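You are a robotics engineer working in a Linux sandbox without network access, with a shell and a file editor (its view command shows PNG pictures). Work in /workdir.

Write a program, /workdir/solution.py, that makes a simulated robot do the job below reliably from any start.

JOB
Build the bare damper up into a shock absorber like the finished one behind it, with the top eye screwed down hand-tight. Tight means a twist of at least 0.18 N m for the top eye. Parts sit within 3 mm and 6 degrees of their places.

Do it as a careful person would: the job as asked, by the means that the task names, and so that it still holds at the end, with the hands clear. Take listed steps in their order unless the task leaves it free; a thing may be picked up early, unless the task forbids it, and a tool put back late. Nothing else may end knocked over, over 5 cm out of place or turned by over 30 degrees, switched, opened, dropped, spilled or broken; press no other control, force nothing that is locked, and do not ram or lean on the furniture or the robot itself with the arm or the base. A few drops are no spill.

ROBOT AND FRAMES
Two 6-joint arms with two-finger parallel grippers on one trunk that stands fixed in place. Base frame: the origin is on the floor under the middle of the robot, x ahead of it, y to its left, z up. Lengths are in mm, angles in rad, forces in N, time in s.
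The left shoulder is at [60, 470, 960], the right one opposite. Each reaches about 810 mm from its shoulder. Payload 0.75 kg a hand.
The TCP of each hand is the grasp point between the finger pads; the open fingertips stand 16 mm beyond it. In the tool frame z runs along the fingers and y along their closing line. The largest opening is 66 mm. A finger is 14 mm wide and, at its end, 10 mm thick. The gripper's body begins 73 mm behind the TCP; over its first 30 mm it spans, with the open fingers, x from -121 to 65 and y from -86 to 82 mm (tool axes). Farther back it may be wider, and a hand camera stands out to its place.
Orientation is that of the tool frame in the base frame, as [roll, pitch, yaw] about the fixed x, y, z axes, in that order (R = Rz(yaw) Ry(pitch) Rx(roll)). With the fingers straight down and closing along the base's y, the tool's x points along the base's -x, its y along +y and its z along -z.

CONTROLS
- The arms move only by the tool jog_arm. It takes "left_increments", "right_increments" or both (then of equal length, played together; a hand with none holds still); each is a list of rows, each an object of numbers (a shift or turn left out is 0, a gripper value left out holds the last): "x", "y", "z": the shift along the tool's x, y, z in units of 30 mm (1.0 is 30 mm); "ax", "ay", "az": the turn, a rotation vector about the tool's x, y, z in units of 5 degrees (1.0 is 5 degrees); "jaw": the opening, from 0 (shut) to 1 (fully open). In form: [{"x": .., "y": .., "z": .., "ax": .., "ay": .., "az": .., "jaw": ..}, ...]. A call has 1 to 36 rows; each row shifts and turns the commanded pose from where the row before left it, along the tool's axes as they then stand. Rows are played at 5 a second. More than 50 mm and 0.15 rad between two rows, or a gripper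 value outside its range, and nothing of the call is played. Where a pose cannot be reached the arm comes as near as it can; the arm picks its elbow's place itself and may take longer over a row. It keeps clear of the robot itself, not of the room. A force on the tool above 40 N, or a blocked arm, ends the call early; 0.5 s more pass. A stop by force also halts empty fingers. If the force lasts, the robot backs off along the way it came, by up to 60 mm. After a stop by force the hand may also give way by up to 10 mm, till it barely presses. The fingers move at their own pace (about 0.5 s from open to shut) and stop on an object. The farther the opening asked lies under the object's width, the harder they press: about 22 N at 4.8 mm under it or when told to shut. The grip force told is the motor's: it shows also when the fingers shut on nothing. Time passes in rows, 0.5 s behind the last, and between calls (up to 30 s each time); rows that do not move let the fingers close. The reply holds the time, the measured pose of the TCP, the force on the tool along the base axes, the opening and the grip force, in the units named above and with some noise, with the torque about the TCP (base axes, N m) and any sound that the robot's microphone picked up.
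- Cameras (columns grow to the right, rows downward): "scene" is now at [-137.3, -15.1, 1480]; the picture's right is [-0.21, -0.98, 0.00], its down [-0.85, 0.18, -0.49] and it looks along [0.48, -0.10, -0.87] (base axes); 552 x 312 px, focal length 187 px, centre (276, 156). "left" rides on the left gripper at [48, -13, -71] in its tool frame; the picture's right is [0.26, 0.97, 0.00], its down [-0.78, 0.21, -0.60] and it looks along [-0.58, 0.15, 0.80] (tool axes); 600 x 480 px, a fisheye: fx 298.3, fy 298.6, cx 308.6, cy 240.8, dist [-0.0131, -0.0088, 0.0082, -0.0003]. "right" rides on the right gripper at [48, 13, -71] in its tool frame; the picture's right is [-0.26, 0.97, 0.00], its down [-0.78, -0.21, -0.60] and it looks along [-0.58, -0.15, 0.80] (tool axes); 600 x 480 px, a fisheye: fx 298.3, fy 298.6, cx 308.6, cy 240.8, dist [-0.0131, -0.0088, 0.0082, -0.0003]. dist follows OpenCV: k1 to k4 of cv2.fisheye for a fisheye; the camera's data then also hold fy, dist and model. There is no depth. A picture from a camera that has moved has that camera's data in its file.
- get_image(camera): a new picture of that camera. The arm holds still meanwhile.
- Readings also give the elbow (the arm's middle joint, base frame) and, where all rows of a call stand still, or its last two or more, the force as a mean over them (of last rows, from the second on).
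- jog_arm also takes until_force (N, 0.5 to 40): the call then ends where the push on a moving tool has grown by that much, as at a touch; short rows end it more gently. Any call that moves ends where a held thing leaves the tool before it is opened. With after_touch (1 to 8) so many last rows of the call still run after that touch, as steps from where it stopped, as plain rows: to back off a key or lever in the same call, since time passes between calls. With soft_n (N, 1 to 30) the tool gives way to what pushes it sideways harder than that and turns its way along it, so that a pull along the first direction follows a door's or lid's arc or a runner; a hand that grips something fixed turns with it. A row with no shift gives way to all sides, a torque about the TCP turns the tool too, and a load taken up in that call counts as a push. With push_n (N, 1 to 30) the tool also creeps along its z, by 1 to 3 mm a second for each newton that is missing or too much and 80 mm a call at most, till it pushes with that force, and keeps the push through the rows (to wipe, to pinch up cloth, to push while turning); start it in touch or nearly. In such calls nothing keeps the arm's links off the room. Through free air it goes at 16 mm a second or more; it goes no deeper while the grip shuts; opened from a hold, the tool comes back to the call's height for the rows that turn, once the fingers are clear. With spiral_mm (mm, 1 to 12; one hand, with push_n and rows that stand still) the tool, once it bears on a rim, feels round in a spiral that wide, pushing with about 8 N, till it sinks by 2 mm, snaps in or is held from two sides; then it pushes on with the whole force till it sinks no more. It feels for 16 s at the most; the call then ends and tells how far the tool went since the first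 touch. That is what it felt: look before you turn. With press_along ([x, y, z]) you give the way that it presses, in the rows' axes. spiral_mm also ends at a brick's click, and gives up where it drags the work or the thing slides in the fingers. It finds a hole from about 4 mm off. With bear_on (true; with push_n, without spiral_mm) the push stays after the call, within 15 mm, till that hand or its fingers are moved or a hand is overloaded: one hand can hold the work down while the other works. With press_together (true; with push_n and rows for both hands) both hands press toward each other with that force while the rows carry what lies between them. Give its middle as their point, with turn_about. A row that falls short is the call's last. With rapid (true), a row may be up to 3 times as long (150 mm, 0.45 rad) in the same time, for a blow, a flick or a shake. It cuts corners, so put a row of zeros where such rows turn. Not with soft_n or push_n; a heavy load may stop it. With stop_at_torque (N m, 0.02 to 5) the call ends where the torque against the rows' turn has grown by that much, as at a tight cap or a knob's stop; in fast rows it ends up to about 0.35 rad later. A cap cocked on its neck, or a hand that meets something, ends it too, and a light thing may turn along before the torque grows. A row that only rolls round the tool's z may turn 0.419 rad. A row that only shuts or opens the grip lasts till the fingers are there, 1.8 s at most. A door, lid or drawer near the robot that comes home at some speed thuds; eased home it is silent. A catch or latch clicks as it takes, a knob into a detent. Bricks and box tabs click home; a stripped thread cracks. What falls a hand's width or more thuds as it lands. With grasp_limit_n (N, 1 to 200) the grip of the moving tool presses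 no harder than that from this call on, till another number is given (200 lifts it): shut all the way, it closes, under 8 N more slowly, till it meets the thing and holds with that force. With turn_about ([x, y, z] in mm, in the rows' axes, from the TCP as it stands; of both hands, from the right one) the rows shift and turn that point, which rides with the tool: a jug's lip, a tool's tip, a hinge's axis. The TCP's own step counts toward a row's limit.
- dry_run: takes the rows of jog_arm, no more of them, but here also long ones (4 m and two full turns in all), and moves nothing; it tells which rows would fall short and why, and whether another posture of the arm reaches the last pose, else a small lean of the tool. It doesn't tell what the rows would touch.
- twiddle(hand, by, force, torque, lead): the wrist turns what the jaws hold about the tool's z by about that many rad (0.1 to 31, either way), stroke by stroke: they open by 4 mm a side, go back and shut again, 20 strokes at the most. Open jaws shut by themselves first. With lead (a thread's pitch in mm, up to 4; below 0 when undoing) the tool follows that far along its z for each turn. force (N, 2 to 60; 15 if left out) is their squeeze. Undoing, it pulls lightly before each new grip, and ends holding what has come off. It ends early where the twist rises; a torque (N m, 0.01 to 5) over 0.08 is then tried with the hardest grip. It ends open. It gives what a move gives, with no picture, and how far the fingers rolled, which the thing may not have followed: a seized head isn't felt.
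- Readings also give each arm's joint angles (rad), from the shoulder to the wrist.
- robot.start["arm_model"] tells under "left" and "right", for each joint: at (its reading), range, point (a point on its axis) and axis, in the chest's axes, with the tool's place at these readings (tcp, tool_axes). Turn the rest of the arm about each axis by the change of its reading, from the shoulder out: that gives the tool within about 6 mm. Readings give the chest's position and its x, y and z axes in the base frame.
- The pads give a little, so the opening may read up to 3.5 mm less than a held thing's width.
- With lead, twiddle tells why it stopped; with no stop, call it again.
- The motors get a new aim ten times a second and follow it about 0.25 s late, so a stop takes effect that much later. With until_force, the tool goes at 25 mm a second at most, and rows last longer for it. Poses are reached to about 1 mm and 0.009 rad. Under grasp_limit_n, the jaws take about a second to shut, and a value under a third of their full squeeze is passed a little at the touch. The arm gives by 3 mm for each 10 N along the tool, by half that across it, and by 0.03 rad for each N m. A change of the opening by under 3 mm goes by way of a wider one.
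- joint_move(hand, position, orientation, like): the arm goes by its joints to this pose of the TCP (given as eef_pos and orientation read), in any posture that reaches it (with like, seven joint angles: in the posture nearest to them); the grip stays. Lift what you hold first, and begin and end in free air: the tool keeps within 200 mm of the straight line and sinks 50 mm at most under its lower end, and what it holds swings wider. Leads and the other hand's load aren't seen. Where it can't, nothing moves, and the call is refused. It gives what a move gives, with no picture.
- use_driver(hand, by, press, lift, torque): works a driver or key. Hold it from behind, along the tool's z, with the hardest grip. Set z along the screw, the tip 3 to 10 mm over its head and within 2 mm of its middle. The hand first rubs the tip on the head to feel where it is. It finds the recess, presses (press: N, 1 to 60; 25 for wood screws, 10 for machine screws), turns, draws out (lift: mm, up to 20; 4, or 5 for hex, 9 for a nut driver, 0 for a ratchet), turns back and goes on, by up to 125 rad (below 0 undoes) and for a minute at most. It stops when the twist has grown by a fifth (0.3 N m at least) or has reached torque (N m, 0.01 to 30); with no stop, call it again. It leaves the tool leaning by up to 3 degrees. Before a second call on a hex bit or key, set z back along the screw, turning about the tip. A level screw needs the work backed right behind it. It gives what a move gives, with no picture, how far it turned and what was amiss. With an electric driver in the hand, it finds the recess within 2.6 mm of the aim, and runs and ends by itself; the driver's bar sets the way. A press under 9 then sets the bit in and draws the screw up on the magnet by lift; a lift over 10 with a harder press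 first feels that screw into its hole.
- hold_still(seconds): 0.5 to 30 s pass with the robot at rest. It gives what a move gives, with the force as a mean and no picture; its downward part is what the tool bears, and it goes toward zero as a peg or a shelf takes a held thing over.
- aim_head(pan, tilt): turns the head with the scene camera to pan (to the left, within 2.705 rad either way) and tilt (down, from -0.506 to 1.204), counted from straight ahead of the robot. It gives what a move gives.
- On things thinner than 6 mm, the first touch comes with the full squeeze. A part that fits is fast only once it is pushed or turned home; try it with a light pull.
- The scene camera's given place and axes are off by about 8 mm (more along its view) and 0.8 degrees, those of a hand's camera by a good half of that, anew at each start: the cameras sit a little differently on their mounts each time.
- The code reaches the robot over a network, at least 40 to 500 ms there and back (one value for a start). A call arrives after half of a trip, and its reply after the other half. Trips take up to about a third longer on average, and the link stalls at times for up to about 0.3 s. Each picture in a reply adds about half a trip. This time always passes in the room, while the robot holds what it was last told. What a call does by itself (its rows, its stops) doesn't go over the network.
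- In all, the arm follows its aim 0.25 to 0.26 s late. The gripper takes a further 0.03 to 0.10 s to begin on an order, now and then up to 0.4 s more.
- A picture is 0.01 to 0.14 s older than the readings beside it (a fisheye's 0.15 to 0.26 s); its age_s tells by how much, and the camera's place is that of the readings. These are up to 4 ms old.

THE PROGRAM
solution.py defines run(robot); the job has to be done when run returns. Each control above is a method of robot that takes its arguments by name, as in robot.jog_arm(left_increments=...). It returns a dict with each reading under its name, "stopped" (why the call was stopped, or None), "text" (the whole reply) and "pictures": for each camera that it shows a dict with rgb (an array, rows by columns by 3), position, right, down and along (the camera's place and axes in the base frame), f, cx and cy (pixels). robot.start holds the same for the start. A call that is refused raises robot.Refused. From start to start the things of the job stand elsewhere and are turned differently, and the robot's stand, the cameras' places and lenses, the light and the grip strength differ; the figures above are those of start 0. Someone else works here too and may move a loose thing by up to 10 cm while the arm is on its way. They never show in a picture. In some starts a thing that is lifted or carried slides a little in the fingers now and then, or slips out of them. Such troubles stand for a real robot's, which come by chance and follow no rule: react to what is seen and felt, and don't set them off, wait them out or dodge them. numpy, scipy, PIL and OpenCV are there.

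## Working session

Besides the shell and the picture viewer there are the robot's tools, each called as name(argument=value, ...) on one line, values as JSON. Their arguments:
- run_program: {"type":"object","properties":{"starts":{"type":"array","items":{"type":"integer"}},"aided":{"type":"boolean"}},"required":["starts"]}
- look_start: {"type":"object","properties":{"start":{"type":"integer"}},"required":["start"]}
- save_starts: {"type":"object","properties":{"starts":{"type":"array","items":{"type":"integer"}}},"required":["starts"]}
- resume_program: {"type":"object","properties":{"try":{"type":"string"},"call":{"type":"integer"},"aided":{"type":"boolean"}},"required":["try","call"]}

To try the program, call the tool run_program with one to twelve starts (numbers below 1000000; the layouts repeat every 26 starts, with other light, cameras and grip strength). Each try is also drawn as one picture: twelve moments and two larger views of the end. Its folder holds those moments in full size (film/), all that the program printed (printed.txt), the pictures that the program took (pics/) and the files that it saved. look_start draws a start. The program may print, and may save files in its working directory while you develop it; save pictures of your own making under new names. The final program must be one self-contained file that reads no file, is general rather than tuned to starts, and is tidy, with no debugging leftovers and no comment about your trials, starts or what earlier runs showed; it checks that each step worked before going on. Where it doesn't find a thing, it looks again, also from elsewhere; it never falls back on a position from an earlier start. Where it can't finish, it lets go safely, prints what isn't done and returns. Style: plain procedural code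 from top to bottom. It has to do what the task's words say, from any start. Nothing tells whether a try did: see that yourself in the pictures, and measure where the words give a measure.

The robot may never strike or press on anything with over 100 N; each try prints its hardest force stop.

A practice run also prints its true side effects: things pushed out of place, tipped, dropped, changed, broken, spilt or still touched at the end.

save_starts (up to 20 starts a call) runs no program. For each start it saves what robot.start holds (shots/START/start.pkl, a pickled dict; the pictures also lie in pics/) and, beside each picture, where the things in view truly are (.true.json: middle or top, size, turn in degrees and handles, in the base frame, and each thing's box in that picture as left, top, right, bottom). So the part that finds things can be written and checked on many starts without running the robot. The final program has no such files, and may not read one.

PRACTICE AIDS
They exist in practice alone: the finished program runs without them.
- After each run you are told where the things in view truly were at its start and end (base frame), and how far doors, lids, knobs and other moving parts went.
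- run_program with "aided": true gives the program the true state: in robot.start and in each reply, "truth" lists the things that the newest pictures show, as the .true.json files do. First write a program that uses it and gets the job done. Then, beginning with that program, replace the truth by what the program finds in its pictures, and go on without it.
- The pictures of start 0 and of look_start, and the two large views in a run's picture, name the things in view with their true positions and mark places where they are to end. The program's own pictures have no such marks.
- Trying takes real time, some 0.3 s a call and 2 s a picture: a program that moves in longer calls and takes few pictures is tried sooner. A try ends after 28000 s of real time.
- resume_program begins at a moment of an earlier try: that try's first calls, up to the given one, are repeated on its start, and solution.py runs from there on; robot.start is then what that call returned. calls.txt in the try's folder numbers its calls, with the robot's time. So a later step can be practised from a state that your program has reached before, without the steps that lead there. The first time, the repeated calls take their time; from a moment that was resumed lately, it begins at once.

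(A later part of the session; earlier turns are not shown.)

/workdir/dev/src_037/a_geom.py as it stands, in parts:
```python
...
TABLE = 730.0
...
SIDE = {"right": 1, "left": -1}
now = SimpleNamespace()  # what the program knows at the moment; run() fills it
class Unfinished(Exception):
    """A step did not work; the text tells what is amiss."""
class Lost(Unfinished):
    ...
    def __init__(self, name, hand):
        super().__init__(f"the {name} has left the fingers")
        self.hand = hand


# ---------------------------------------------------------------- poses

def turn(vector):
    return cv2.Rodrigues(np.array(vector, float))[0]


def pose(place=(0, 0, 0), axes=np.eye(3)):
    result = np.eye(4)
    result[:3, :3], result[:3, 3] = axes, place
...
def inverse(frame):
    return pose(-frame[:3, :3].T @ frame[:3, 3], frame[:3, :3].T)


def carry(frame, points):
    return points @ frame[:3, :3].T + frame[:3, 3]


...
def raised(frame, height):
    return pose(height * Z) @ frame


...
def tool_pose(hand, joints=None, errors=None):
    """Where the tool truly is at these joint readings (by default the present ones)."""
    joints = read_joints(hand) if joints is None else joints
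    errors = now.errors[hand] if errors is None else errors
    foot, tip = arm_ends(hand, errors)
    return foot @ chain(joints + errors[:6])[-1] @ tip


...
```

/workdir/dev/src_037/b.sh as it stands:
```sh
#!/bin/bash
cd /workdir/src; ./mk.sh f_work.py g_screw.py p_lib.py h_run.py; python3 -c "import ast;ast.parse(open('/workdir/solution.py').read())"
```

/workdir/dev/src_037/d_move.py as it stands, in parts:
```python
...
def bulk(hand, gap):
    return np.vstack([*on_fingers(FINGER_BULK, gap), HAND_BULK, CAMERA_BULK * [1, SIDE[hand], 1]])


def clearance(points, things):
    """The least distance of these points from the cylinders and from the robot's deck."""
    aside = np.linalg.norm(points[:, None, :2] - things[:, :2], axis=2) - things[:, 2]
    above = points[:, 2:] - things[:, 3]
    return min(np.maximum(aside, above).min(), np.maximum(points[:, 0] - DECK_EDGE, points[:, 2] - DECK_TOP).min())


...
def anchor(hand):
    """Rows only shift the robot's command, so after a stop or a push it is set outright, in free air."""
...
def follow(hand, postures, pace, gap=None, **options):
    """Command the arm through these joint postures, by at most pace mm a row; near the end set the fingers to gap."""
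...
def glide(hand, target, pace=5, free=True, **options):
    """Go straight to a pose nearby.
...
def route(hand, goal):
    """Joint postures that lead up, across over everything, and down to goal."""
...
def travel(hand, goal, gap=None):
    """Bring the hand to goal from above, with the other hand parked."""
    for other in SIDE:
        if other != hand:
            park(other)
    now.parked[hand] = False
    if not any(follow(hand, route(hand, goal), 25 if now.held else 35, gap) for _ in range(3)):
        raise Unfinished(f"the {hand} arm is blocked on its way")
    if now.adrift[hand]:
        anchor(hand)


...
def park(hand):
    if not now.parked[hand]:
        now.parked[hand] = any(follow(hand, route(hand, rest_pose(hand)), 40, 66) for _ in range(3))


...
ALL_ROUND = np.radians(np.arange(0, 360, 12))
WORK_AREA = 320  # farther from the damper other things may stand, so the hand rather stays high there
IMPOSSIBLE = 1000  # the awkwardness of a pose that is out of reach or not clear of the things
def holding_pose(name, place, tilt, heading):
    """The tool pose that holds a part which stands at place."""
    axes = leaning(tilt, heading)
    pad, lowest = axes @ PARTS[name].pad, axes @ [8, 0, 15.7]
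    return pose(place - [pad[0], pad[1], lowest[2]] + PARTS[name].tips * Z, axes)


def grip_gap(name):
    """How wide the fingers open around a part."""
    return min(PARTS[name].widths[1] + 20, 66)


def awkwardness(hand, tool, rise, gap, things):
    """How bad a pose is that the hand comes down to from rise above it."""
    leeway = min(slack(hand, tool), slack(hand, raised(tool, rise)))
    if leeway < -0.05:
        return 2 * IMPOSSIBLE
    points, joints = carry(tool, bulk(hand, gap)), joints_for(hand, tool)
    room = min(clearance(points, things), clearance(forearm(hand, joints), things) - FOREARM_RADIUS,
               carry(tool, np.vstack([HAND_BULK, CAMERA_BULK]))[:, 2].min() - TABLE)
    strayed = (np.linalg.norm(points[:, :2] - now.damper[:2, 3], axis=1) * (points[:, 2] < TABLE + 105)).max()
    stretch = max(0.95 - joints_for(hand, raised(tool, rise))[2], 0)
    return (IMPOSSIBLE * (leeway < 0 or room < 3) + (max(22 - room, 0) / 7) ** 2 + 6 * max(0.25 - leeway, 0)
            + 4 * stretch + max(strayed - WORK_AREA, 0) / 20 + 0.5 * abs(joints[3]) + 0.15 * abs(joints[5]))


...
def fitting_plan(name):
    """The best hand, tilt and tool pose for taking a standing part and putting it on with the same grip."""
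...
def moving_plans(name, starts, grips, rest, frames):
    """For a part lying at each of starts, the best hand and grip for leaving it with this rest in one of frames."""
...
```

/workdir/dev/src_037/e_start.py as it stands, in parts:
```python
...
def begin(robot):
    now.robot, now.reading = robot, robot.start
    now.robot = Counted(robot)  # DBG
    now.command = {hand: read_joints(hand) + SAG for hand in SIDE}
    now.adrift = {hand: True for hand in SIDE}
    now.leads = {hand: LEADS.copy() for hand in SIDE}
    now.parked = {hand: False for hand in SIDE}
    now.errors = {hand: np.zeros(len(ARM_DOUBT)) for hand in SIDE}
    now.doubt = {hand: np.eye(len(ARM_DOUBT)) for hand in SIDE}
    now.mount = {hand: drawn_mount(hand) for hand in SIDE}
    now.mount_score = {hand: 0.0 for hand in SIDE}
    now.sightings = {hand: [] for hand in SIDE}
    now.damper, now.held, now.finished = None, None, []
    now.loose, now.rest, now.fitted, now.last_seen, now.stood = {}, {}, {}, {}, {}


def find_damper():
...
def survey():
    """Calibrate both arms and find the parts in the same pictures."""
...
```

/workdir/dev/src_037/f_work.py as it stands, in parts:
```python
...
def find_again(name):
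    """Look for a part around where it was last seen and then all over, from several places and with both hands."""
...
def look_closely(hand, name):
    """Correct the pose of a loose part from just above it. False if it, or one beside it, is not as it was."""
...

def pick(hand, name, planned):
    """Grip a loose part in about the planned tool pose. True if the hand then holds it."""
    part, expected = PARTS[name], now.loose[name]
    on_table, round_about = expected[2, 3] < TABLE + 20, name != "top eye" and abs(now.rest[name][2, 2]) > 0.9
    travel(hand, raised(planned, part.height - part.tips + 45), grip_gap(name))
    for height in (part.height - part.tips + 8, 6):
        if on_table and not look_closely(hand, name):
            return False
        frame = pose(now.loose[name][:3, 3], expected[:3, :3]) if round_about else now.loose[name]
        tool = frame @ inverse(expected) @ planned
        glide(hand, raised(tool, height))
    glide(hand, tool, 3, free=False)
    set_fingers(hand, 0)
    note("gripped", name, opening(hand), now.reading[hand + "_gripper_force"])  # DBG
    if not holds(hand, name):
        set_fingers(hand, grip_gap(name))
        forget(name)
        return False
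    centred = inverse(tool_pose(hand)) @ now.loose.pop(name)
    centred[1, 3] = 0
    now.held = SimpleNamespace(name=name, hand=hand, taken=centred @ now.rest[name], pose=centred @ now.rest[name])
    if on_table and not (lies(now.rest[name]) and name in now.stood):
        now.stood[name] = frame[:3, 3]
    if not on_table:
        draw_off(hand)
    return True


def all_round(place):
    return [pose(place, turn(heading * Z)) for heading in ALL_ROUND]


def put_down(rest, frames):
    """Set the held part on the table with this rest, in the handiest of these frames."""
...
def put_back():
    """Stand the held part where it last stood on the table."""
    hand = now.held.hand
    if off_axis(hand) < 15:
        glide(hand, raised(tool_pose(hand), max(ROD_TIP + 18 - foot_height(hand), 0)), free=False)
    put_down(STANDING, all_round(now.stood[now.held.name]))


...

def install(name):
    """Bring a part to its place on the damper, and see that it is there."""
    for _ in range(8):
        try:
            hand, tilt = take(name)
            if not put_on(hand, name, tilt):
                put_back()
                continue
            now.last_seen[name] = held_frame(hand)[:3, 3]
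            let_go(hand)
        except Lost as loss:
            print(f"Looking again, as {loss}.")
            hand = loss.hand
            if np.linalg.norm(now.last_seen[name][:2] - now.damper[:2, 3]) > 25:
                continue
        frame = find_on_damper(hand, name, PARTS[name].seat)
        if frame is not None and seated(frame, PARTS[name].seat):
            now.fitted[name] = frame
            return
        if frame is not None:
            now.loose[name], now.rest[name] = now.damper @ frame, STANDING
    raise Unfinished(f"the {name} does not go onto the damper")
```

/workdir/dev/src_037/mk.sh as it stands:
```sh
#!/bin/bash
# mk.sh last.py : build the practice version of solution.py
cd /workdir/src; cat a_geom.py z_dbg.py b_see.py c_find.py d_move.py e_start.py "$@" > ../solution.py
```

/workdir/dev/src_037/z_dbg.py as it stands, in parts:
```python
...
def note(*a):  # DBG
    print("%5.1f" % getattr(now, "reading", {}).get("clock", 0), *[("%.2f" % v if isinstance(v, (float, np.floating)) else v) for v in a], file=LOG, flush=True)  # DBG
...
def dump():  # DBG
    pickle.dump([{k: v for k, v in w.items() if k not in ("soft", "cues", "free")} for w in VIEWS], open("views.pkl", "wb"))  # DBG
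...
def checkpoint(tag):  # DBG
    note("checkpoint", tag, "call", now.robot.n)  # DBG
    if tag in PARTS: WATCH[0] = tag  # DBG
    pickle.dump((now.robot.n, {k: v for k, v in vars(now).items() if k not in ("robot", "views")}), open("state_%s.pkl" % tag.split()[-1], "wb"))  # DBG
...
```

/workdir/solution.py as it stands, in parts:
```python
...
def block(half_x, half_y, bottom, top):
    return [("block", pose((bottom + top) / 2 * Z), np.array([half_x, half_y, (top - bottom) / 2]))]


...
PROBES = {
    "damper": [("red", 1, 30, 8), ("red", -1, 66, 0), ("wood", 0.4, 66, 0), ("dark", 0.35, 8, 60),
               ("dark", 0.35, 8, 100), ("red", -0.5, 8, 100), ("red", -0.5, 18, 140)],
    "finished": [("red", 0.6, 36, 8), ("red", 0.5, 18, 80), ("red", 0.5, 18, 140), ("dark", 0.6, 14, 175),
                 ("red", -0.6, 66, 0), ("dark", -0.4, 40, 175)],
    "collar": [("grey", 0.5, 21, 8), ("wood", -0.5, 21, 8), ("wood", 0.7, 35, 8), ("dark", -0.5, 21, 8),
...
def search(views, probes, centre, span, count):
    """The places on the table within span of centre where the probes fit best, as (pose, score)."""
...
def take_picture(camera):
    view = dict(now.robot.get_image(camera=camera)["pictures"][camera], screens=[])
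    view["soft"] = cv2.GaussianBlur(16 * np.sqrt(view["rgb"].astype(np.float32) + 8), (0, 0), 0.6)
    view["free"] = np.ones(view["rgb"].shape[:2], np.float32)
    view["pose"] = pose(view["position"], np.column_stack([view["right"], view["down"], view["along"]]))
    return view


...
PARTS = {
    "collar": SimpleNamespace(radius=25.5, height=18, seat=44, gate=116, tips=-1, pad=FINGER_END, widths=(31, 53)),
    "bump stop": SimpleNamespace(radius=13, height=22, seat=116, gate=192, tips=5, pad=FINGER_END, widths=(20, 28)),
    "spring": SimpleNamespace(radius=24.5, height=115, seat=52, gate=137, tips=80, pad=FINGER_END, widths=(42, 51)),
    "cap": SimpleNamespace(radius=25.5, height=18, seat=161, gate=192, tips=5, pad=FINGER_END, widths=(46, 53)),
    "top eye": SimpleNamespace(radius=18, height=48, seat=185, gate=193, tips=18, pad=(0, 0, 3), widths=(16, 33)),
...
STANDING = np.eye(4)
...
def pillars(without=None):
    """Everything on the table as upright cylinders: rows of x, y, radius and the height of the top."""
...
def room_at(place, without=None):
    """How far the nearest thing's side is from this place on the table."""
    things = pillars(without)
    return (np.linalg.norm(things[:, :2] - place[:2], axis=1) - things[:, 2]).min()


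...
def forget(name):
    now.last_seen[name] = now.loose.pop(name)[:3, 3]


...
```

```bash
cd /workdir/src && python3 - <<'E'
def sub(f,a,b):
    s=open(f).read(); assert s.count(a)==1,(f,a,s.count(a)); open(f,'w').write(s.replace(a,b))
sub('a_geom.py','''        self.hand = hand

''','''        self.hand = hand


class Blocked(Unfinished):
    """The hand has not got where it was sent."""

    def __init__(self, hand):
        super().__init__(f"the {hand} hand is held up on its way")
        self.hand = hand

''')
sub('d_move.py','''    if not any(follow(hand, route(hand, goal), 25 if now.held else 35, gap) for _ in range(3)):
        raise Unfinished(f"the {hand} arm is blocked on its way")
    if now.adrift[hand]:
        anchor(hand)
''','''    for tries_left in (2, 1, 0):
        if follow(hand, route(hand, goal), 25 if now.held else 35, gap):
            break
        if now.reading["stopped"] or not tries_left:
            raise Blocked(hand)
    if now.adrift[hand]:
        anchor(hand)


def come_down(hand, target, **options):
    """Glide down to a pose, and see that nothing holds the hand up."""
    glide(hand, target, **options)
    note("came down to", tool_pose(hand)[2, 3] - target[2, 3])  # DBG
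    if tool_pose(hand)[2, 3] > target[2, 3] + 8:
        raise Blocked(hand)
''')
sub('d_move.py','''    return (IMPOSSIBLE * (leeway < 0 or room < 3) + (max(22 - room, 0) / 7) ** 2 + 6 * max(0.25 - leeway, 0)
            + 4 * stretch + max(strayed - WORK_AREA, 0) / 20 + 0.5 * abs(joints[3]) + 0.15 * abs(joints[5]))
''','''    bumps = sum(np.linalg.norm(bump[:2, 3] - tool[:2, 3]) < 30 and np.trace(bump[:3, :3].T @ tool[:3, :3]) > 2.6
                for bump in now.bumps)
    return (IMPOSSIBLE * (leeway < 0 or room < 3) + (max(22 - room, 0) / 7) ** 2 + 6 * max(0.25 - leeway, 0)
            + 4 * stretch + max(strayed - WORK_AREA, 0) / 20 + 0.5 * abs(joints[3]) + 0.15 * abs(joints[5])
            + 30 * bumps)
''')
sub('d_move.py','''    """How bad a pose is that the hand comes down to from rise above it."""''','''    """How bad a pose is that the hand comes down to from rise above it; one where it was held up before is bad."""''')
sub('e_start.py','''now.stood = {}, {}, {}, {}, {}
''','''now.stood = {}, {}, {}, {}, {}
    now.bumps, now.red_spots = [], []
''')
sub('f_work.py','''def pick(hand, name, planned):''','''def spring_has_moved(wanted):
    """Whether the head camera shows the spring, which is tall enough to meet the hand, at a new place.

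    If so it is forgotten. The picture is coarse, so each such place counts only once.
    """
    if wanted == "spring" or "spring" not in now.loose:
        return False
    view, place = take_picture("scene"), now.loose["spring"][:3, 3]
    least = max(search([view], PROBES["spring"], place, 15, 1)[0][1] + 0.3, 0.8)
    for frame, colour in search([view], PROBES["spring"], place, 130, 3):
        spot = frame[:3, 3]
        note("head: spring", spot - place, colour, least)  # DBG
        if colour > least and room_at(spot, "spring") > 0 and all(np.hypot(*(spot - old)[:2]) > 25 for old in now.red_spots):
            now.red_spots.append(spot)
            forget("spring")
            return True
    return False


def pick(hand, name, planned):''')
sub('f_work.py','''    travel(hand, raised(planned, part.height - part.tips + 45), grip_gap(name))
    for height in (part.height - part.tips + 8, 6):
        if on_table and not look_closely(hand, name):
            return False
''','''    if spring_has_moved(name):
        return False
    travel(hand, raised(planned, part.height - part.tips + 45), grip_gap(name))
    if spring_has_moved(name):
        return False
    for height in (part.height - part.tips + 8, 6):
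        if on_table and not look_closely(hand, name):
            return False
''')
sub('f_work.py','''        glide(hand, raised(tool, height))
    glide(hand, tool, 3, free=False)
''','''        come_down(hand, raised(tool, height))
    come_down(hand, tool, pace=3, free=False)
''')
sub('f_work.py','''        except Lost as loss:
''','''        except Blocked as block:
            print(f"Looking again, as {block}.")
            back_away(block.hand)
            continue
        except Lost as loss:
''')
sub('f_work.py','''def install(name):''','''def back_away(hand):
    """After a bump: note its pose, empty the hand, and take none of the parts on the table for granted."""
    now.bumps.append(tool_pose(hand))
    if now.held:
        put_back()
    for name, frame in list(now.loose.items()):
        if frame[2, 3] < TABLE + 20:
            forget(name)


def install(name):''')
E
sed -i 's/except Blocked as block:/except Blocked as bump:/; s/as {block}\./as {bump}./; s/back_away(block.hand)/back_away(bump.hand)/' f_work.py
cat > p_near.py <<'E'
rng = np.random.default_rng()
real_spring_has_moved = spring_has_moved


def crowd(name, other):
    """Put other where the planned grip of name meets it, and go on believing it to be where it was."""
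    plan = fitting_plan(name); old = now.loose[other]; place = now.loose[name][:3, 3]
    points = carry(plan.tool, bulk(plan.hand, grip_gap(name)))
    spots = []
    for _ in range(600):
        gap = rng.uniform(8, 45) if other != "spring" else rng.uniform(20, 60)
        spot = place + turn(rng.uniform(0, 7) * Z) @ X * (PARTS[name].radius + PARTS[other].radius + gap)
        local = carry(inverse(now.damper), spot)
        free = min(np.hypot(*(t[:2] - spot[:2])) - t[2] for t in pillars(other) if np.hypot(*(t[:2] - place[:2])) > 1) > PARTS[other].radius + 20
        hit = clearance(points, np.array([[*spot[:2], PARTS[other].radius, TABLE + PARTS[other].height]]))
        if free and local[0] > -90 and -265 < local[1] < 195 and hit < -4 and np.linalg.norm(spot - old[:3, 3]) > 45:
            spots.append(spot)
    if not spots:
        return False
    spots.sort(key=lambda s: np.linalg.norm(s - old[:3, 3]) > 105)
    grips = [holding_pose(other, np.zeros(3), tilt, heading) for tilt in (0, 0.4, 0.7) for heading in ALL_ROUND[::2]]
    for spot in spots[:6]:
        move = moving_plans(other, [old], grips, STANDING, all_round(spot)[::2])[0]
        if move.cost < IMPOSSIBLE:
            if not pick(move.hand, other, move.tool):
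                return False
            put_down(STANDING, all_round(spot)[::2])
            park(move.hand)
            print("crowded", name, "with", other, "moved", np.linalg.norm(spot - old[:3, 3]).round(), "offset", (spot - place).round())
            now.loose[other] = old
            return True
    return False


def run(robot):
    global spring_has_moved
    begin(robot)
    try:
        survey()
        for name in ("collar", "bump stop"):
            try:
                for other in PARTS:
                    if other not in now.loose and other not in now.fitted: find_again(other)
                others = ["spring", "cap"] if rng.random() < 0.75 else ["cap", "spring"]
                any(crowd(name, other) for other in others)
            except Unfinished as e:
                print("setup:", e)
                if now.held: put_back()
            head = rng.random() < 0.6
            spring_has_moved = real_spring_has_moved if head else (lambda wanted: False)
            checkpoint(name); t = now.reading["clock"]; spots = len(now.red_spots); bumps = len(now.bumps)
            install(name)
            print(name, "head check", head, "alarms", len(now.red_spots) - spots, "bumps", len(now.bumps) - bumps, "time", round(now.reading["clock"] - t))
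            spring_has_moved = real_spring_has_moved
        checkpoint("spring"); install("spring")
    except Unfinished as e:
        print("FAILED", e)
    finally:
        dump()
    for hand in SIDE: park(hand)
E
python3 fin.py; ./mk.sh f_work.py g_screw.py p_lib.py p_near.py; python3 -c "import ast;ast.parse(open('/workdir/solution.py').read())"
```

```text
unused: []
long: [(1142, 125)] lines 1648
```

run_program(starts=[4,7,11,15,19,22,24,1], aided=true)

```text
start 4: the program ran to its end; ended at 378 s after 123 calls; force stops 0; side effects: none; picture: runs/038_start4/film.png
truly, at the start (base frame, mm): spring collar middle [329.0, -221.0, 739.0], turned 90.0 degrees; yellow bump stop middle [443.0, -299.0, 741.0], turned -118.0 degrees; red shock spring middle [401.0, -220.0, 787.0], turned -159.0 degrees; black spring cap middle [491.0, -160.0, 739.0], turned 4.0 degrees; top eye middle [299.0, 32.0, 754.0], turned 118.0 degrees; silver gear shaft middle [420.0, -465.0, 777.0], turned 90.0 degrees; small red-sealed bearing middle [335.0, -465.0, 742.0], turned 90.0 degrees; brown gear shaft middle [420.0, -529.0, 777.0], turned 90.0 degrees; shaft block middle [375.0, -497.0, 742.0], turned -90.0 degrees; large red-sealed bearing middle [335.0, -529.0, 744.0], turned 90.0 degrees
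truly, at the end (base frame, mm): spring collar middle [380.0, -100.0, 783.0], turned -116.0 degrees; yellow bump stop middle [380.0, -100.0, 856.0], turned 135.0 degrees; red shock spring middle [379.0, -101.0, 839.0], turned -125.0 degrees; black spring cap middle [491.0, -160.0, 739.0], turned 4.0 degrees; top eye middle [299.0, 32.0, 754.0], turned 118.0 degrees; silver gear shaft middle [420.0, -465.0, 777.0], turned 90.0 degrees; brown gear shaft middle [420.0, -529.0, 777.0], turned 90.0 degrees; small red-sealed bearing middle [335.0, -465.0, 742.0], turned 90.0 degrees; large red-sealed bearing middle [335.0, -529.0, 744.0], turned 90.0 degrees; shaft block middle [375.0, -497.0, 742.0], turned -90.0 degrees; medium brown gear middle [545.0, -485.0, 740.0], turned -120.0 degrees
crowded collar with spring moved 125.0 offset [-33. -66.   0.]
collar head check True alarms 1 bumps 0 time 71
crowded bump stop with spring moved 88.0 offset [-67.  42.   0.]
bump stop head check True alarms 1 bumps 0 time 77

start 7: the program ran to its end; ended at 629 s after 187 calls; force stops 0; side effects: none; picture: runs/038_start7/film.png
truly, at the start (base frame, mm): spring collar middle [415.0, -23.0, 739.0], turned -84.0 degrees; yellow bump stop middle [509.0, -17.0, 741.0], turned 31.0 degrees; red shock spring middle [331.0, -225.0, 787.0], turned -141.0 degrees; black spring cap middle [328.0, -334.0, 739.0], turned 22.0 degrees; top eye middle [414.0, 50.0, 754.0], turned -130.0 degrees; silver gear shaft middle [370.0, -465.0, 777.0], turned 90.0 degrees
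truly, at the end (base frame, mm): spring collar middle [331.0, -100.0, 783.0], turned -165.0 degrees; yellow bump stop middle [330.0, -100.0, 856.0], turned 39.0 degrees; red shock spring middle [331.0, -100.0, 839.0], turned 130.0 degrees; black spring cap middle [357.0, 4.0, 739.0], turned 170.0 degrees; top eye middle [414.0, 50.0, 754.0], turned -130.0 degrees; silver gear shaft middle [370.0, -465.0, 777.0], turned 90.0 degrees; brown gear shaft middle [370.0, -529.0, 777.0], turned 90.0 degrees; small red-sealed bearing middle [285.0, -465.0, 742.0], turned 90.0 degrees; shaft block middle [325.0, -497.0, 742.0], turned -90.0 degrees; large red-sealed bearing middle [285.0, -529.0, 744.0], turned 90.0 degrees; medium brown gear middle [495.0, -485.0, 740.0], turned -120.0 degrees; small silver gear middle [495.0, -570.0, 740.0], turned 70.0 degrees
crowded collar with cap moved 337.0 offset [-58.  23.   0.]
Looking again, as the right hand is held up on its way.
collar head check True alarms 0 bumps 1 time 189
crowded bump stop with spring moved 282.0 offset [ 54. -52.   0.]
Looking again, as the right hand is held up on its way.
bump stop head check True alarms 0 bumps 1 time 167

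start 11: the program ran to its end; ended at 487 s after 152 calls; force stops 0; side effects: none; picture: runs/038_start11/film.png
truly, at the start (base frame, mm): spring collar middle [553.0, 200.0, 739.0], turned -33.0 degrees; yellow bump stop middle [468.0, 138.0, 741.0], turned -141.0 degrees; red shock spring middle [388.0, -92.0, 787.0], turned -132.0 degrees; black spring cap middle [469.0, 13.0, 739.0], turned -10.0 degrees; top eye middle [335.0, -4.0, 754.0], turned 178.0 degrees; silver gear shaft middle [420.0, -265.0, 777.0], turned 90.0 degrees; small red-sealed bearing middle [335.0, -265.0, 742.0], turned 90.0 degrees; shaft block middle [375.0, -297.0, 742.0], turned -90.0 degrees; brown gear shaft middle [420.0, -329.0, 777.0], turned 90.0 degrees; large red-sealed bearing middle [335.0, -329.0, 744.0], turned 90.0 degrees
truly, at the end (base frame, mm): spring collar middle [380.0, 100.0, 783.0], turned 72.0 degrees; yellow bump stop middle [380.0, 100.0, 856.0], turned -81.0 degrees; red shock spring middle [381.0, 99.0, 839.0], turned -66.0 degrees; black spring cap middle [469.0, 13.0, 739.0], turned -10.0 degrees; top eye middle [335.0, -4.0, 754.0], turned 178.0 degrees; brown gear shaft middle [420.0, -329.0, 777.0], turned 90.0 degrees; silver gear shaft middle [420.0, -265.0, 777.0], turned 90.0 degrees; large red-sealed bearing middle [335.0, -329.0, 744.0], turned 90.0 degrees; shaft block middle [375.0, -297.0, 742.0], turned -90.0 degrees; small red-sealed bearing middle [335.0, -265.0, 742.0], turned 90.0 degrees; large brown gear middle [545.0, -460.0, 740.0], turned -52.0 degrees; small silver gear middle [545.0, -370.0, 740.0], turned 70.0 degrees; long gear tray middle [545.0, -505.0, 735.0], turned -90.0 degrees; large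 silver gear middle [545.0, -545.0, 740.0], turned -137.0 degrees; medium brown gear middle [545.0, -285.0, 740.0], turned -120.0 degrees; small brown gear middle [545.0, -633.0, 740.0], turned 155.0 degrees
crowded collar with spring moved 419.0 offset [66. 54.  0.]
Looking again, as the left hand is held up on its way.
collar head check False alarms 0 bumps 1 time 173
crowded bump stop with spring moved 102.0 offset [67. 56.  0.]
bump stop head check True alarms 1 bumps 0 time 65

start 15: the program ran to its end; ended at 441 s after 133 calls; force stops 1, the hardest at 40 N; side effects: none; picture: runs/038_start15/film.png
truly, at the start (base frame, mm): spring collar middle [305.0, -294.0, 739.0], turned 165.0 degrees; yellow bump stop middle [248.0, -83.0, 741.0], turned -81.0 degrees; red shock spring middle [433.0, 26.0, 787.0], turned -113.0 degrees; black spring cap middle [434.0, -248.0, 739.0], turned 79.0 degrees; top eye middle [446.0, -106.0, 754.0], turned -130.0 degrees; silver gear shaft middle [370.0, -465.0, 777.0], turned 90.0 degrees
truly, at the end (base frame, mm): spring collar middle [330.0, -100.0, 783.0], turned -166.0 degrees; yellow bump stop middle [330.0, -100.0, 856.0], turned 21.0 degrees; red shock spring middle [329.0, -101.0, 839.0], turned -170.0 degrees; black spring cap middle [434.0, -248.0, 739.0], turned 79.0 degrees; top eye middle [446.0, -106.0, 754.0], turned -130.0 degrees; silver gear shaft middle [370.0, -465.0, 777.0], turned 90.0 degrees; brown gear shaft middle [370.0, -529.0, 777.0], turned 90.0 degrees; small red-sealed bearing middle [285.0, -465.0, 742.0], turned 90.0 degrees; shaft block middle [325.0, -497.0, 742.0], turned -90.0 degrees; large red-sealed bearing middle [285.0, -529.0, 744.0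], turned 90.0 degrees; medium brown gear middle [495.0, -485.0, 740.0], turned -120.0 degrees; small silver gear middle [495.0, -570.0, 740.0], turned 70.0 degrees
setup: the spring has left the fingers
collar head check True alarms 0 bumps 0 time 73
crowded bump stop with spring moved 186.0 offset [ 2. 62.  0.]
Looking again, as the right hand is held up on its way.
bump stop head check False alarms 0 bumps 1 time 138

start 19: the program ran to its end; ended at 580 s after 169 calls; force stops 0; side effects: none; picture: runs/038_start19/film.png
truly, at the start (base frame, mm): spring collar middle [362.0, 194.0, 739.0], turned 138.0 degrees; yellow bump stop middle [410.0, -3.0, 741.0], turned -71.0 degrees; red shock spring middle [309.0, -8.0, 787.0], turned 48.0 degrees; black spring cap middle [400.0, -144.0, 739.0], turned -8.0 degrees; top eye middle [476.0, 89.0, 754.0], turned -40.0 degrees; silver gear shaft middle [420.0, -265.0, 777.0], turned 90.0 degrees; small red-sealed bearing middle [335.0, -265.0, 742.0], turned 90.0 degrees; brown gear shaft middle [420.0, -329.0, 777.0], turned 90.0 degrees; shaft block middle [375.0, -297.0, 742.0], turned -90.0 degrees; large red-sealed bearing middle [335.0, -329.0, 744.0], turned 90.0 degrees
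truly, at the end (base frame, mm): spring collar middle [379.0, 100.0, 783.0], turned -12.0 degrees; yellow bump stop middle [380.0, 100.0, 856.0], turned -71.0 degrees; red shock spring middle [379.0, 100.0, 839.0], turned 100.0 degrees; black spring cap middle [451.0, 220.0, 739.0], turned -79.0 degrees; top eye middle [476.0, 89.0, 754.0], turned -40.0 degrees; brown gear shaft middle [420.0, -329.0, 777.0], turned 90.0 degrees; large red-sealed bearing middle [335.0, -329.0, 744.0], turned 90.0 degrees; silver gear shaft middle [420.0, -265.0, 777.0], turned 90.0 degrees; shaft block middle [375.0, -297.0, 742.0], turned -90.0 degrees; small red-sealed bearing middle [335.0, -265.0, 742.0], turned 90.0 degrees; large brown gear middle [545.0, -460.0, 740.0], turned -52.0 degrees; small silver gear middle [545.0, -370.0, 740.0], turned 70.0 degrees; long gear tray middle [545.0, -505.0, 735.0], turned -90.0 degrees; large silver gear middle [545.0, -545.0, 740.0], turned -137.0 degrees; shaft bridge middle [375.0, -695.0, 736.0], turned 0.0 degrees; medium brown gear middle [545.0, -285.0, 740.0], turned -120.0 degrees
crowded collar with cap moved 363.0 offset [58. 21.  0.]
collar head check False alarms 0 bumps 0 time 64
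setup: the spring has left the fingers
bump stop head check False alarms 0 bumps 0 time 224

start 22: the program ran to its end; ended at 451 s after 147 calls; force stops 1, the hardest at 40 N; side effects: none; picture: runs/038_start22/film.png
truly, at the start (base frame, mm): spring collar middle [279.0, -17.0, 739.0], turned 75.0 degrees; yellow bump stop middle [469.0, -65.0, 741.0], turned 135.0 degrees; red shock spring middle [402.0, -7.0, 787.0], turned -93.0 degrees; black spring cap middle [316.0, -319.0, 739.0], turned -176.0 degrees; top eye middle [498.0, 34.0, 754.0], turned 100.0 degrees; silver gear shaft middle [370.0, -515.0, 777.0], turned 90.0 degrees; small red-sealed bearing middle [285.0, -515.0, 742.0], turned 90.0 degrees; brown gear shaft middle [370.0, -579.0, 777.0], turned 90.0 degrees
truly, at the end (base frame, mm): spring collar middle [330.0, -150.0, 783.0], turned 155.0 degrees; yellow bump stop middle [330.0, -150.0, 856.0], turned 54.0 degrees; red shock spring middle [331.0, -151.0, 839.0], turned -122.0 degrees; black spring cap middle [316.0, -319.0, 739.0], turned -176.0 degrees; top eye middle [498.0, 34.0, 754.0], turned 100.0 degrees; silver gear shaft middle [370.0, -515.0, 777.0], turned 90.0 degrees; brown gear shaft middle [370.0, -579.0, 777.0], turned 90.0 degrees; small red-sealed bearing middle [285.0, -515.0, 742.0], turned 90.0 degrees; shaft block middle [325.0, -547.0, 742.0], turned -90.0 degrees; large red-sealed bearing middle [285.0, -579.0, 744.0], turned 90.0 degrees; medium brown gear middle [495.0, -535.0, 740.0], turned -120.0 degrees; small silver gear middle [495.0, -620.0, 740.0], turned 70.0 degrees
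crowded collar with spring moved 49.0 offset [74.  4.  0.]
Looking again, as the right hand is held up on its way.
collar head check False alarms 0 bumps 1 time 90
crowded bump stop with spring moved 79.0 offset [-61.   1.   0.]
Looking again, as the right hand is held up on its way.
bump stop head check False alarms 0 bumps 1 time 121

start 24: the program ran to its end; ended at 428 s after 140 calls; force stops 0; side effects: none; picture: runs/038_start24/film.png
truly, at the start (base frame, mm): spring collar middle [481.0, -101.0, 739.0], turned -158.0 degrees; yellow bump stop middle [293.0, -144.0, 741.0], turned 113.0 degrees; red shock spring middle [306.0, -208.0, 787.0], turned -86.0 degrees; black spring cap middle [371.0, -320.0, 739.0], turned 88.0 degrees; top eye middle [358.0, 29.0, 754.0], turned -116.0 degrees; silver gear shaft middle [420.0, -465.0, 777.0], turned 90.0 degrees; small red-sealed bearing middle [335.0, -465.0, 742.0], turned 90.0 degrees
truly, at the end (base frame, mm): spring collar middle [380.0, -100.0, 783.0], turned -152.0 degrees; yellow bump stop middle [380.0, -100.0, 856.0], turned -170.0 degrees; red shock spring middle [380.0, -101.0, 839.0], turned -77.0 degrees; black spring cap middle [371.0, -320.0, 739.0], turned 88.0 degrees; top eye middle [358.0, 29.0, 754.0], turned -116.0 degrees; silver gear shaft middle [420.0, -465.0, 777.0], turned 90.0 degrees; brown gear shaft middle [420.0, -529.0, 777.0], turned 90.0 degrees; small red-sealed bearing middle [335.0, -465.0, 742.0], turned 90.0 degrees; large red-sealed bearing middle [335.0, -529.0, 744.0], turned 90.0 degrees; shaft block middle [375.0, -497.0, 742.0], turned -90.0 degrees; medium brown gear middle [545.0, -485.0, 740.0], turned -120.0 degrees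; small silver gear middle [545.0, -570.0, 740.0], turned 70.0 degrees
crowded collar with spring moved 177.0 offset [ -4. -83.   0.]
Looking again, as the right hand is held up on its way.
collar head check False alarms 0 bumps 1 time 128
crowded bump stop with spring moved 143.0 offset [ 44. -53.   0.]
bump stop head check True alarms 1 bumps 0 time 81

start 1: the program ran to its end; ended at 510 s after 158 calls; force stops 1, the hardest at 40 N; side effects: none; picture: runs/038_start1/film.png
truly, at the start (base frame, mm): spring collar middle [306.0, 112.0, 739.0], turned 62.0 degrees; yellow bump stop middle [525.0, -44.0, 741.0], turned 157.0 degrees; red shock spring middle [531.0, 98.0, 787.0], turned 46.0 degrees; black spring cap middle [402.0, -145.0, 739.0], turned -100.0 degrees; top eye middle [309.0, -126.0, 754.0], turned -118.0 degrees
truly, at the end (base frame, mm): spring collar middle [380.0, -51.0, 783.0], turned 128.0 degrees; yellow bump stop middle [380.0, -50.0, 856.0], turned 113.0 degrees; red shock spring middle [380.0, -51.0, 839.0], turned 45.0 degrees; black spring cap middle [402.0, -145.0, 739.0], turned -100.0 degrees; top eye middle [309.0, -126.0, 754.0], turned -118.0 degrees; silver gear shaft middle [420.0, -415.0, 777.0], turned 90.0 degrees; brown gear shaft middle [420.0, -479.0, 777.0], turned 90.0 degrees; small red-sealed bearing middle [335.0, -415.0, 742.0], turned 90.0 degrees; large red-sealed bearing middle [335.0, -479.0, 744.0], turned 90.0 degrees; shaft block middle [375.0, -447.0, 742.0], turned -90.0 degrees; medium brown gear middle [545.0, -435.0, 740.0], turned -120.0 degrees
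crowded collar with spring moved 201.0 offset [ 42. -69.   0.]
Looking again, as the left hand is held up on its way.
collar head check True alarms 1 bumps 1 time 184
crowded bump stop with spring moved 59.0 offset [-68.  59.   0.]
bump stop head check True alarms 1 bumps 0 time 81
```

```bash
cd /workdir && grep -h "came down" runs/038_*/log.txt | awk '{print int($NF+100.5)-100}' | sort -n | uniq -c | tr '\n' ';'; echo; for s in 4 7 11 15 19 22 24 1; do echo "== $s"; grep "head: spring" runs/038_start$s/log.txt | awk '{if($1!=p) print; p=$1}' | cut -c1-70 | tr '\n' '|' | sed 's/head: spring//g; s/  */ /g'; echo; done; awk '/checkpoint collar/{f=1} /checkpoint bump/{f=0} f' runs/038_start1/log.txt | grep -v "truth\|candidate" | cut -c1-190 | head -90
```

```text
      3 -8;      1 -7;      2 -6;      1 -5;      5 -4;      5 -3;      7 -2;     25 -1;     34 0;     28 1;     13 2;      4 3;      1 5;      1 8;      1 10;      1 13;      1 31;      1 35;      1 46;      1 51;      1 81;
== 4
125.1 [-111. -63. 0.] 1.31 0.80|130.1 [-3. 3. 0.] 1.30 1.60|141.7 [-6. 3. 0.] 1.31 1.61|231.2 [90. 21. 0.] 1.29 0.80|237.4 [ 6. -6. 0.] 1.28 1.58|255.0 [ 6. -6. 0.] 1.27 1.57|
== 7
 80.2 [-3. 6. 0.] 1.22 1.52|104.5 [3. 3. 0.] 1.30 1.60|147.0 [3. 3. 0.] 1.31 1.61|155.7 [0. 3. 0.] 1.30 1.60|264.1 [3. 3. 0.] 1.31 1.61|282.8 [3. 3. 0.] 1.31 1.61|386.7 [-42. 123. 0.] 0.63 0.80|396.8 [-42. 123. 0.] 0.64 0.80|497.2 [-15. 0. 0.] 1.28 1.58|506.4 [-18. 0. 0.] 1.23 1.52|
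== 11
355.9 [-90. -27. 0.] 1.30 0.84|362.8 [ 3. 15. 0.] 1.30 1.59|372.3 [-3. 18. 0.] 0.80 1.06|
== 15
128.0 [3. 3. 0.] 1.29 1.59|144.0 [0. 3. 0.] 1.29 1.59|
== 19
 73.7 [-3. 0. 0.] 1.30 1.60|111.1 [-3. 0. 0.] 1.31 1.61|
== 22

== 24
285.6 [-129. -12. 0.] 1.28 0.80|291.2 [-3. 0. 0.] 1.30 1.60|304.1 [ -6. 120. 0.] 0.66 0.80|
== 1
142.8 [-108. -72. 0.] 0.56 0.80|153.6 [-78. -99. 0.] 0.06 0.80|237.6 [9. 3. 0.] 1.28 1.58|252.4 [81. 12. 0.] 1.28 0.81|259.4 [15. -6. 0.] 1.28 1.57|270.9 [12. -9. 0.] 1.30 1.60|361.6 [ 69. -30. 0.] 1.30 0.80|367.1 [ 6. -12. 0.] 1.30 1.60|387.6 [15. -9. 0.] 1.30 1.60|
142.8 checkpoint collar call 38
142.8 === plan collar 1.66 left 22.00 155.14
142.8 head: spring [-108.  -72.    0.] 0.56 0.80
142.8 head: spring [-123.  -42.    0.] 0.17 0.80
142.8 head: spring [-84. -90.   0.] 0.12 0.80
142.8   route left 875 81.57
153.6 head: spring [-78. -99.   0.] 0.06 0.80
153.6 head: spring [-102.  -78.    0.] 0.02 0.80
153.6 head: spring [-72. -69.   0.] 0.00 0.80
153.6 picture 12 left
153.6 close look collar [2.28 1.71 0.62 0.   0.   4.9 ] 0.74
157.8   jog left {} stopped in row 13 (left hand): the force on the tool passed its limit at 40 N (the readings are from after the stop); the commanded pose is now the measured one {'stops s
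157.8 came down to 35.06
157.8   route left 875 72.12
167.8 picture 13 left
167.8 damper left 0.68 [ 3.69 -0.42  0.14  0.11 -0.15 -0.08]
167.8   route left 875 117.22
173.4   route right 875 60.22
179.4 picture 14 right
179.4 damper right 0.78 [-1.02 -0.17 -0.59  0.04  0.22 -0.07]
179.4   route right 875 60.41
185.9   route left 875 156.65
190.4 picture 15 left
190.4 damper left 0.79 [ 0.09 -2.19 -0.62 -0.16 -0.05  0.13]
190.4   route left 875 154.30
196.8   route right 875 44.23
203.6 picture 16 right
203.6 damper right 0.83 [ 1.84 -0.11 -0.24 -0.15  0.09  0.02]
203.6   route right 875 49.77
211.2   route left 875 83.78
217.7 picture 17 left
217.7 damper left 0.00 [0. 0. 0. 0. 0. 0.]
217.7   route left 875 80.09
229.9   route right 875 110.11
234.0 picture 18 right
234.0 damper right 0.83 [-1.05  0.61  0.89  0.07 -0.05  0.13]
234.0   route right 875 104.06
237.6 picture 19 right
237.6 damper right 0.78 [ 2.3   0.14  0.27  0.04 -0.13 -0.15]
237.6 === plan collar 1.93 left 22.00 -108.09
237.6 head: spring [9. 3. 0.] 1.28 1.58
237.6 head: spring [39.  6.  0.] 1.08 1.58
237.6 head: spring [-21.   0.   0.] 1.07 1.58
237.6   route right 875 118.35
244.4   route left 875 30.25
252.4 head: spring [81. 12.  0.] 1.28 0.81
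252.4   route left 875 66.40
259.4 picture 20 left
259.4 damper left 0.78 [ 0.72  0.01  0.1  -0.02 -0.06 -0.08]
259.4 === plan collar 1.44 left 22.00 -120.09
259.4 head: spring [15. -6.  0.] 1.28 1.57
259.4 head: spring [-15.  -6.   0.] 1.16 1.57
259.4 head: spring [48.  0.  0.] 0.90 1.57
259.4   route left 875 48.69
270.9 head: spring [12. -9.  0.] 1.30 1.60
270.9 head: spring [-18.  -9.   0.] 1.14 1.60
270.9 head: spring [45. -6.  0.] 1.06 1.60
270.9 picture 21 left
270.9 close look collar [-0.65  1.82  0.73  0.    0.   -0.5 ] 0.76
276.5 came down to 0.90
276.5 picture 22 left
276.5 close look collar [ 1.07  0.12  0.2   0.    0.   -1.96] 0.62
280.6 came down to 0.47
282.9 came down to 2.24
284.7 gripped collar 49.70 33.00
284.7   route left 975 35.61
296.3 picture 23 left
296.3 in hand collar [ 0.14 -0.03  0.12  0.48 -0.01 -0.03] [ 6.98  0.13 17.33] 0.64 49.70
296.3 damper left 0.80 [-1.34  0.99 -3.28  0.11  0.09  0.09]
301.8 picture 24 left
301.8 in hand collar [ 0.29  0.32  0.7  -0.31 -0.19 -0.07] [ 7.1   0.25 16.51] 0.62 49.70
301.8 damper left 0.76 [ 0.72  0.13  0.2  -0.18 -0.16  0.15]
305.9 aimed [ 0.67  0.05 -0.  ]
305.9     aim foot [  0.29   0.6  118.93] tip [-0.06 -0.04] F [2.04 0.3  2.6 ]
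313.7     wiggled foot [ -1.42  -0.3  105.46] tip [-0.21 -0.26] F [-3.53  0.71  1.3 ]
313.7 picture 25 left
313.7 in hand collar [-0.21 -0.24 -0.39  0.11  0.09 -0.01] [ 6.96  0.17 16.99] 0.61 49.70
313.7     seen foot [ -1.11  -0.37 105.07] tip [-0.26 -0.39] F [-3.53  0.71  1.3 ]
316.1     down foot [ 0.38 -0.11 97.89] tip [ 0.02 -0.38] F [ 3.22  0.51 10.3 ]
322.2   route left 975 33.95
326.9 picture 26 left
326.9 damper left 0.79 [-0.94  0.3   0.73  0.03  0.11 -0.11]
326.9 seat collar [-0.12 -0.17 43.52 -0.44  0.23 -1.6 ] 0.74
326.9 seat collar [-0.39  0.25 44.27 -0.44  0.47 -1.48] 0.74
326.9   route left 875 51.26
333.4 picture 27 left
333.4 close look bump stop [ 0.21 -2.35 -0.31  0.    0.    0.53] 0.81
333.4 close look spring [ -0.3    0.56   0.58   0.     0.   -58.51] 0.68
338.4 came down to 1.73
338.4 picture 28 left
```

```bash
cd /workdir && for f in runs/038_*/log.txt; do awk -v F=$f '/checkpoint|=== /{c=$0} /came down/{v=$NF+0; if (v>3.2 || v<-3.5) print F, $1, v, "|", substr(c,1,70)}' $f; done | sed 's/runs.038_//; s/.log.txt//'; sed -n '/checkpoint bump/,/checkpoint spring/p' runs/038_start19/log.txt | grep -v "truth\|candidate\|route\|damper\|picture" | cut -c1-170 | head -60
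```

```text
start1 157.8 35.06 | 142.8 === plan collar 1.66 left 22.00 155.14
start11 153.7 46.18 | 142.7 === plan collar 0.77 left 12.00 -36.14
start11 253.9 -7.53 | 240.8 === plan collar 1.65 left 22.00 -0.52
start15 248.7 81.47 | 236.0 === plan bump stop 2.37 right 0.00 22.96
start19 116.2 -7.24 | 
start19 240.3 -4.1 | 155.3 === plan collar 0.80 left 0.00 105.51
start19 384.1 -5.02 | 363.5 === shift aside spring 4.90 left
start19 387.4 -3.51 | 363.5 === shift aside spring 4.90 left
start22 145.1 50.77 | 134.1 === plan collar 0.39 right 0.00 60.69
start22 274.2 31.42 | 263.3 === plan bump stop 0.82 right 12.00 48.46
start22 336.2 -6.5 | 314.1 === plan bump stop 6.21 right 22.00 131.08
start22 338.4 -7.65 | 314.1 === plan bump stop 6.21 right 22.00 131.08
start24 129.5 9.82 | 118.2 === plan collar 0.87 right 0.00 0.97
start24 205.5 -5.59 | 188.4 === plan collar 1.94 right 0.00 49.02
start7 160.8 -4.2 | 147.0 === plan collar 0.88 right 12.00 72.03
start7 163.5 8.35 | 147.0 === plan collar 0.88 right 12.00 72.03
start7 288.1 -3.84 | 264.1 === plan collar 2.76 right 12.00 132.44
start7 401.1 4.63 | 386.7 === plan bump stop 1.89 right 22.00 47.60
start7 404.4 13.36 | 386.7 === plan bump stop 1.89 right 22.00 47.60
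start7 511.2 -3.77 | 497.2 === plan bump stop 3.26 left 32.00 -72.53
start7 572.4 -7.54 | 553.8 === plan spring 2.02 right 32.00 37.50
249.7 checkpoint bump stop call 73
253.6 === plan bump stop 1031.78 left 12.00 -143.32
253.6 === shift aside bump stop 1032.77 left
253.6 === shift aside spring 4.82 left
288.3 close look cap [-0.95  0.47  0.    0.    0.    0.12] 0.01
288.3 close look spring [-0.32  0.46  2.29  0.    0.   -0.65] 0.66
363.5 === plan bump stop 1031.63 left 12.00 -143.32
363.5 === shift aside bump stop 1032.85 left
363.5 === shift aside spring 4.90 left
380.4 close look spring [-0.41  0.35 -1.42  0.    0.    0.03] 0.66
384.1 came down to -5.02
384.1 close look spring [-0.21  0.08  0.87  0.    0.    0.03] 0.60
387.4 came down to -3.51
389.5 came down to -3.50
390.8 gripped spring 48.10 32.50
403.9 in hand spring [  0.01 -13.92   0.08  -4.11   0.98  23.42] [56.09  0.09 39.26] 0.59 48.00
412.2 === plan bump stop 0.77 left 12.00 -47.32
423.4 close look bump stop [-0.61  0.97  1.3   0.    0.    2.1 ] 0.79
423.4 close look top eye [1.69 0.23 1.7  0.   0.   0.33] 0.68
427.2 came down to -1.83
427.2 close look bump stop [-0.03  0.11  1.3   0.    0.    3.63] 0.68
429.5 came down to -1.36
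431.0 came down to 1.72
432.3 gripped bump stop 24.60 33.10
438.0 in hand bump stop [ 0.41 -0.31  0.5  -0.54 -0.47 -0.02] [ 5.07  0.15 21.38] 0.65 24.60
442.4 aimed [-1.07 -0.52  0.  ]
446.1 aimed [ 0.07 -1.27  0.  ]
446.1     aim foot [  0.99  -0.79 196.8 ] tip [ 0.22 -0.09] F [ 0.94 -0.45  2.8 ]
453.9     wiggled foot [ -0.75   0.31 183.28] tip [ 0.22 -0.03] F [0.71 0.04 2.8 ]
453.9 in hand bump stop [-0.1   0.11  0.22  0.02 -0.1  -0.02] [ 5.17  0.13 21.13] 0.63 24.60
453.9     seen foot [ -0.89   0.29 183.5 ] tip [0.27 0.06] F [0.71 0.04 2.8 ]
456.8     down foot [ -0.23  -0.47 164.53] tip [0.44 0.11] F [0.58 0.95 3.9 ]
459.3     down foot [ -1.5   -0.64 143.91] tip [ 0.26 -0.15] F [-2.74 -0.38  0.9 ]
461.9     down foot [ -0.01  -0.12 125.08] tip [ 0.38 -0.27] F [-1.14 -0.99  3.8 ]
463.8     down foot [ -0.46  -0.05 117.65] tip [ 0.38 -0.23] F [-1.72  0.32  6.8 ]
473.6 seat bump stop [ -0.51   0.4  116.91  -0.46  -0.54   1.03] 0.80
473.6 seat bump stop [ -0.63   0.56 117.22  -0.79  -0.9    0.83] 0.79
473.6 checkpoint spring call 134
```

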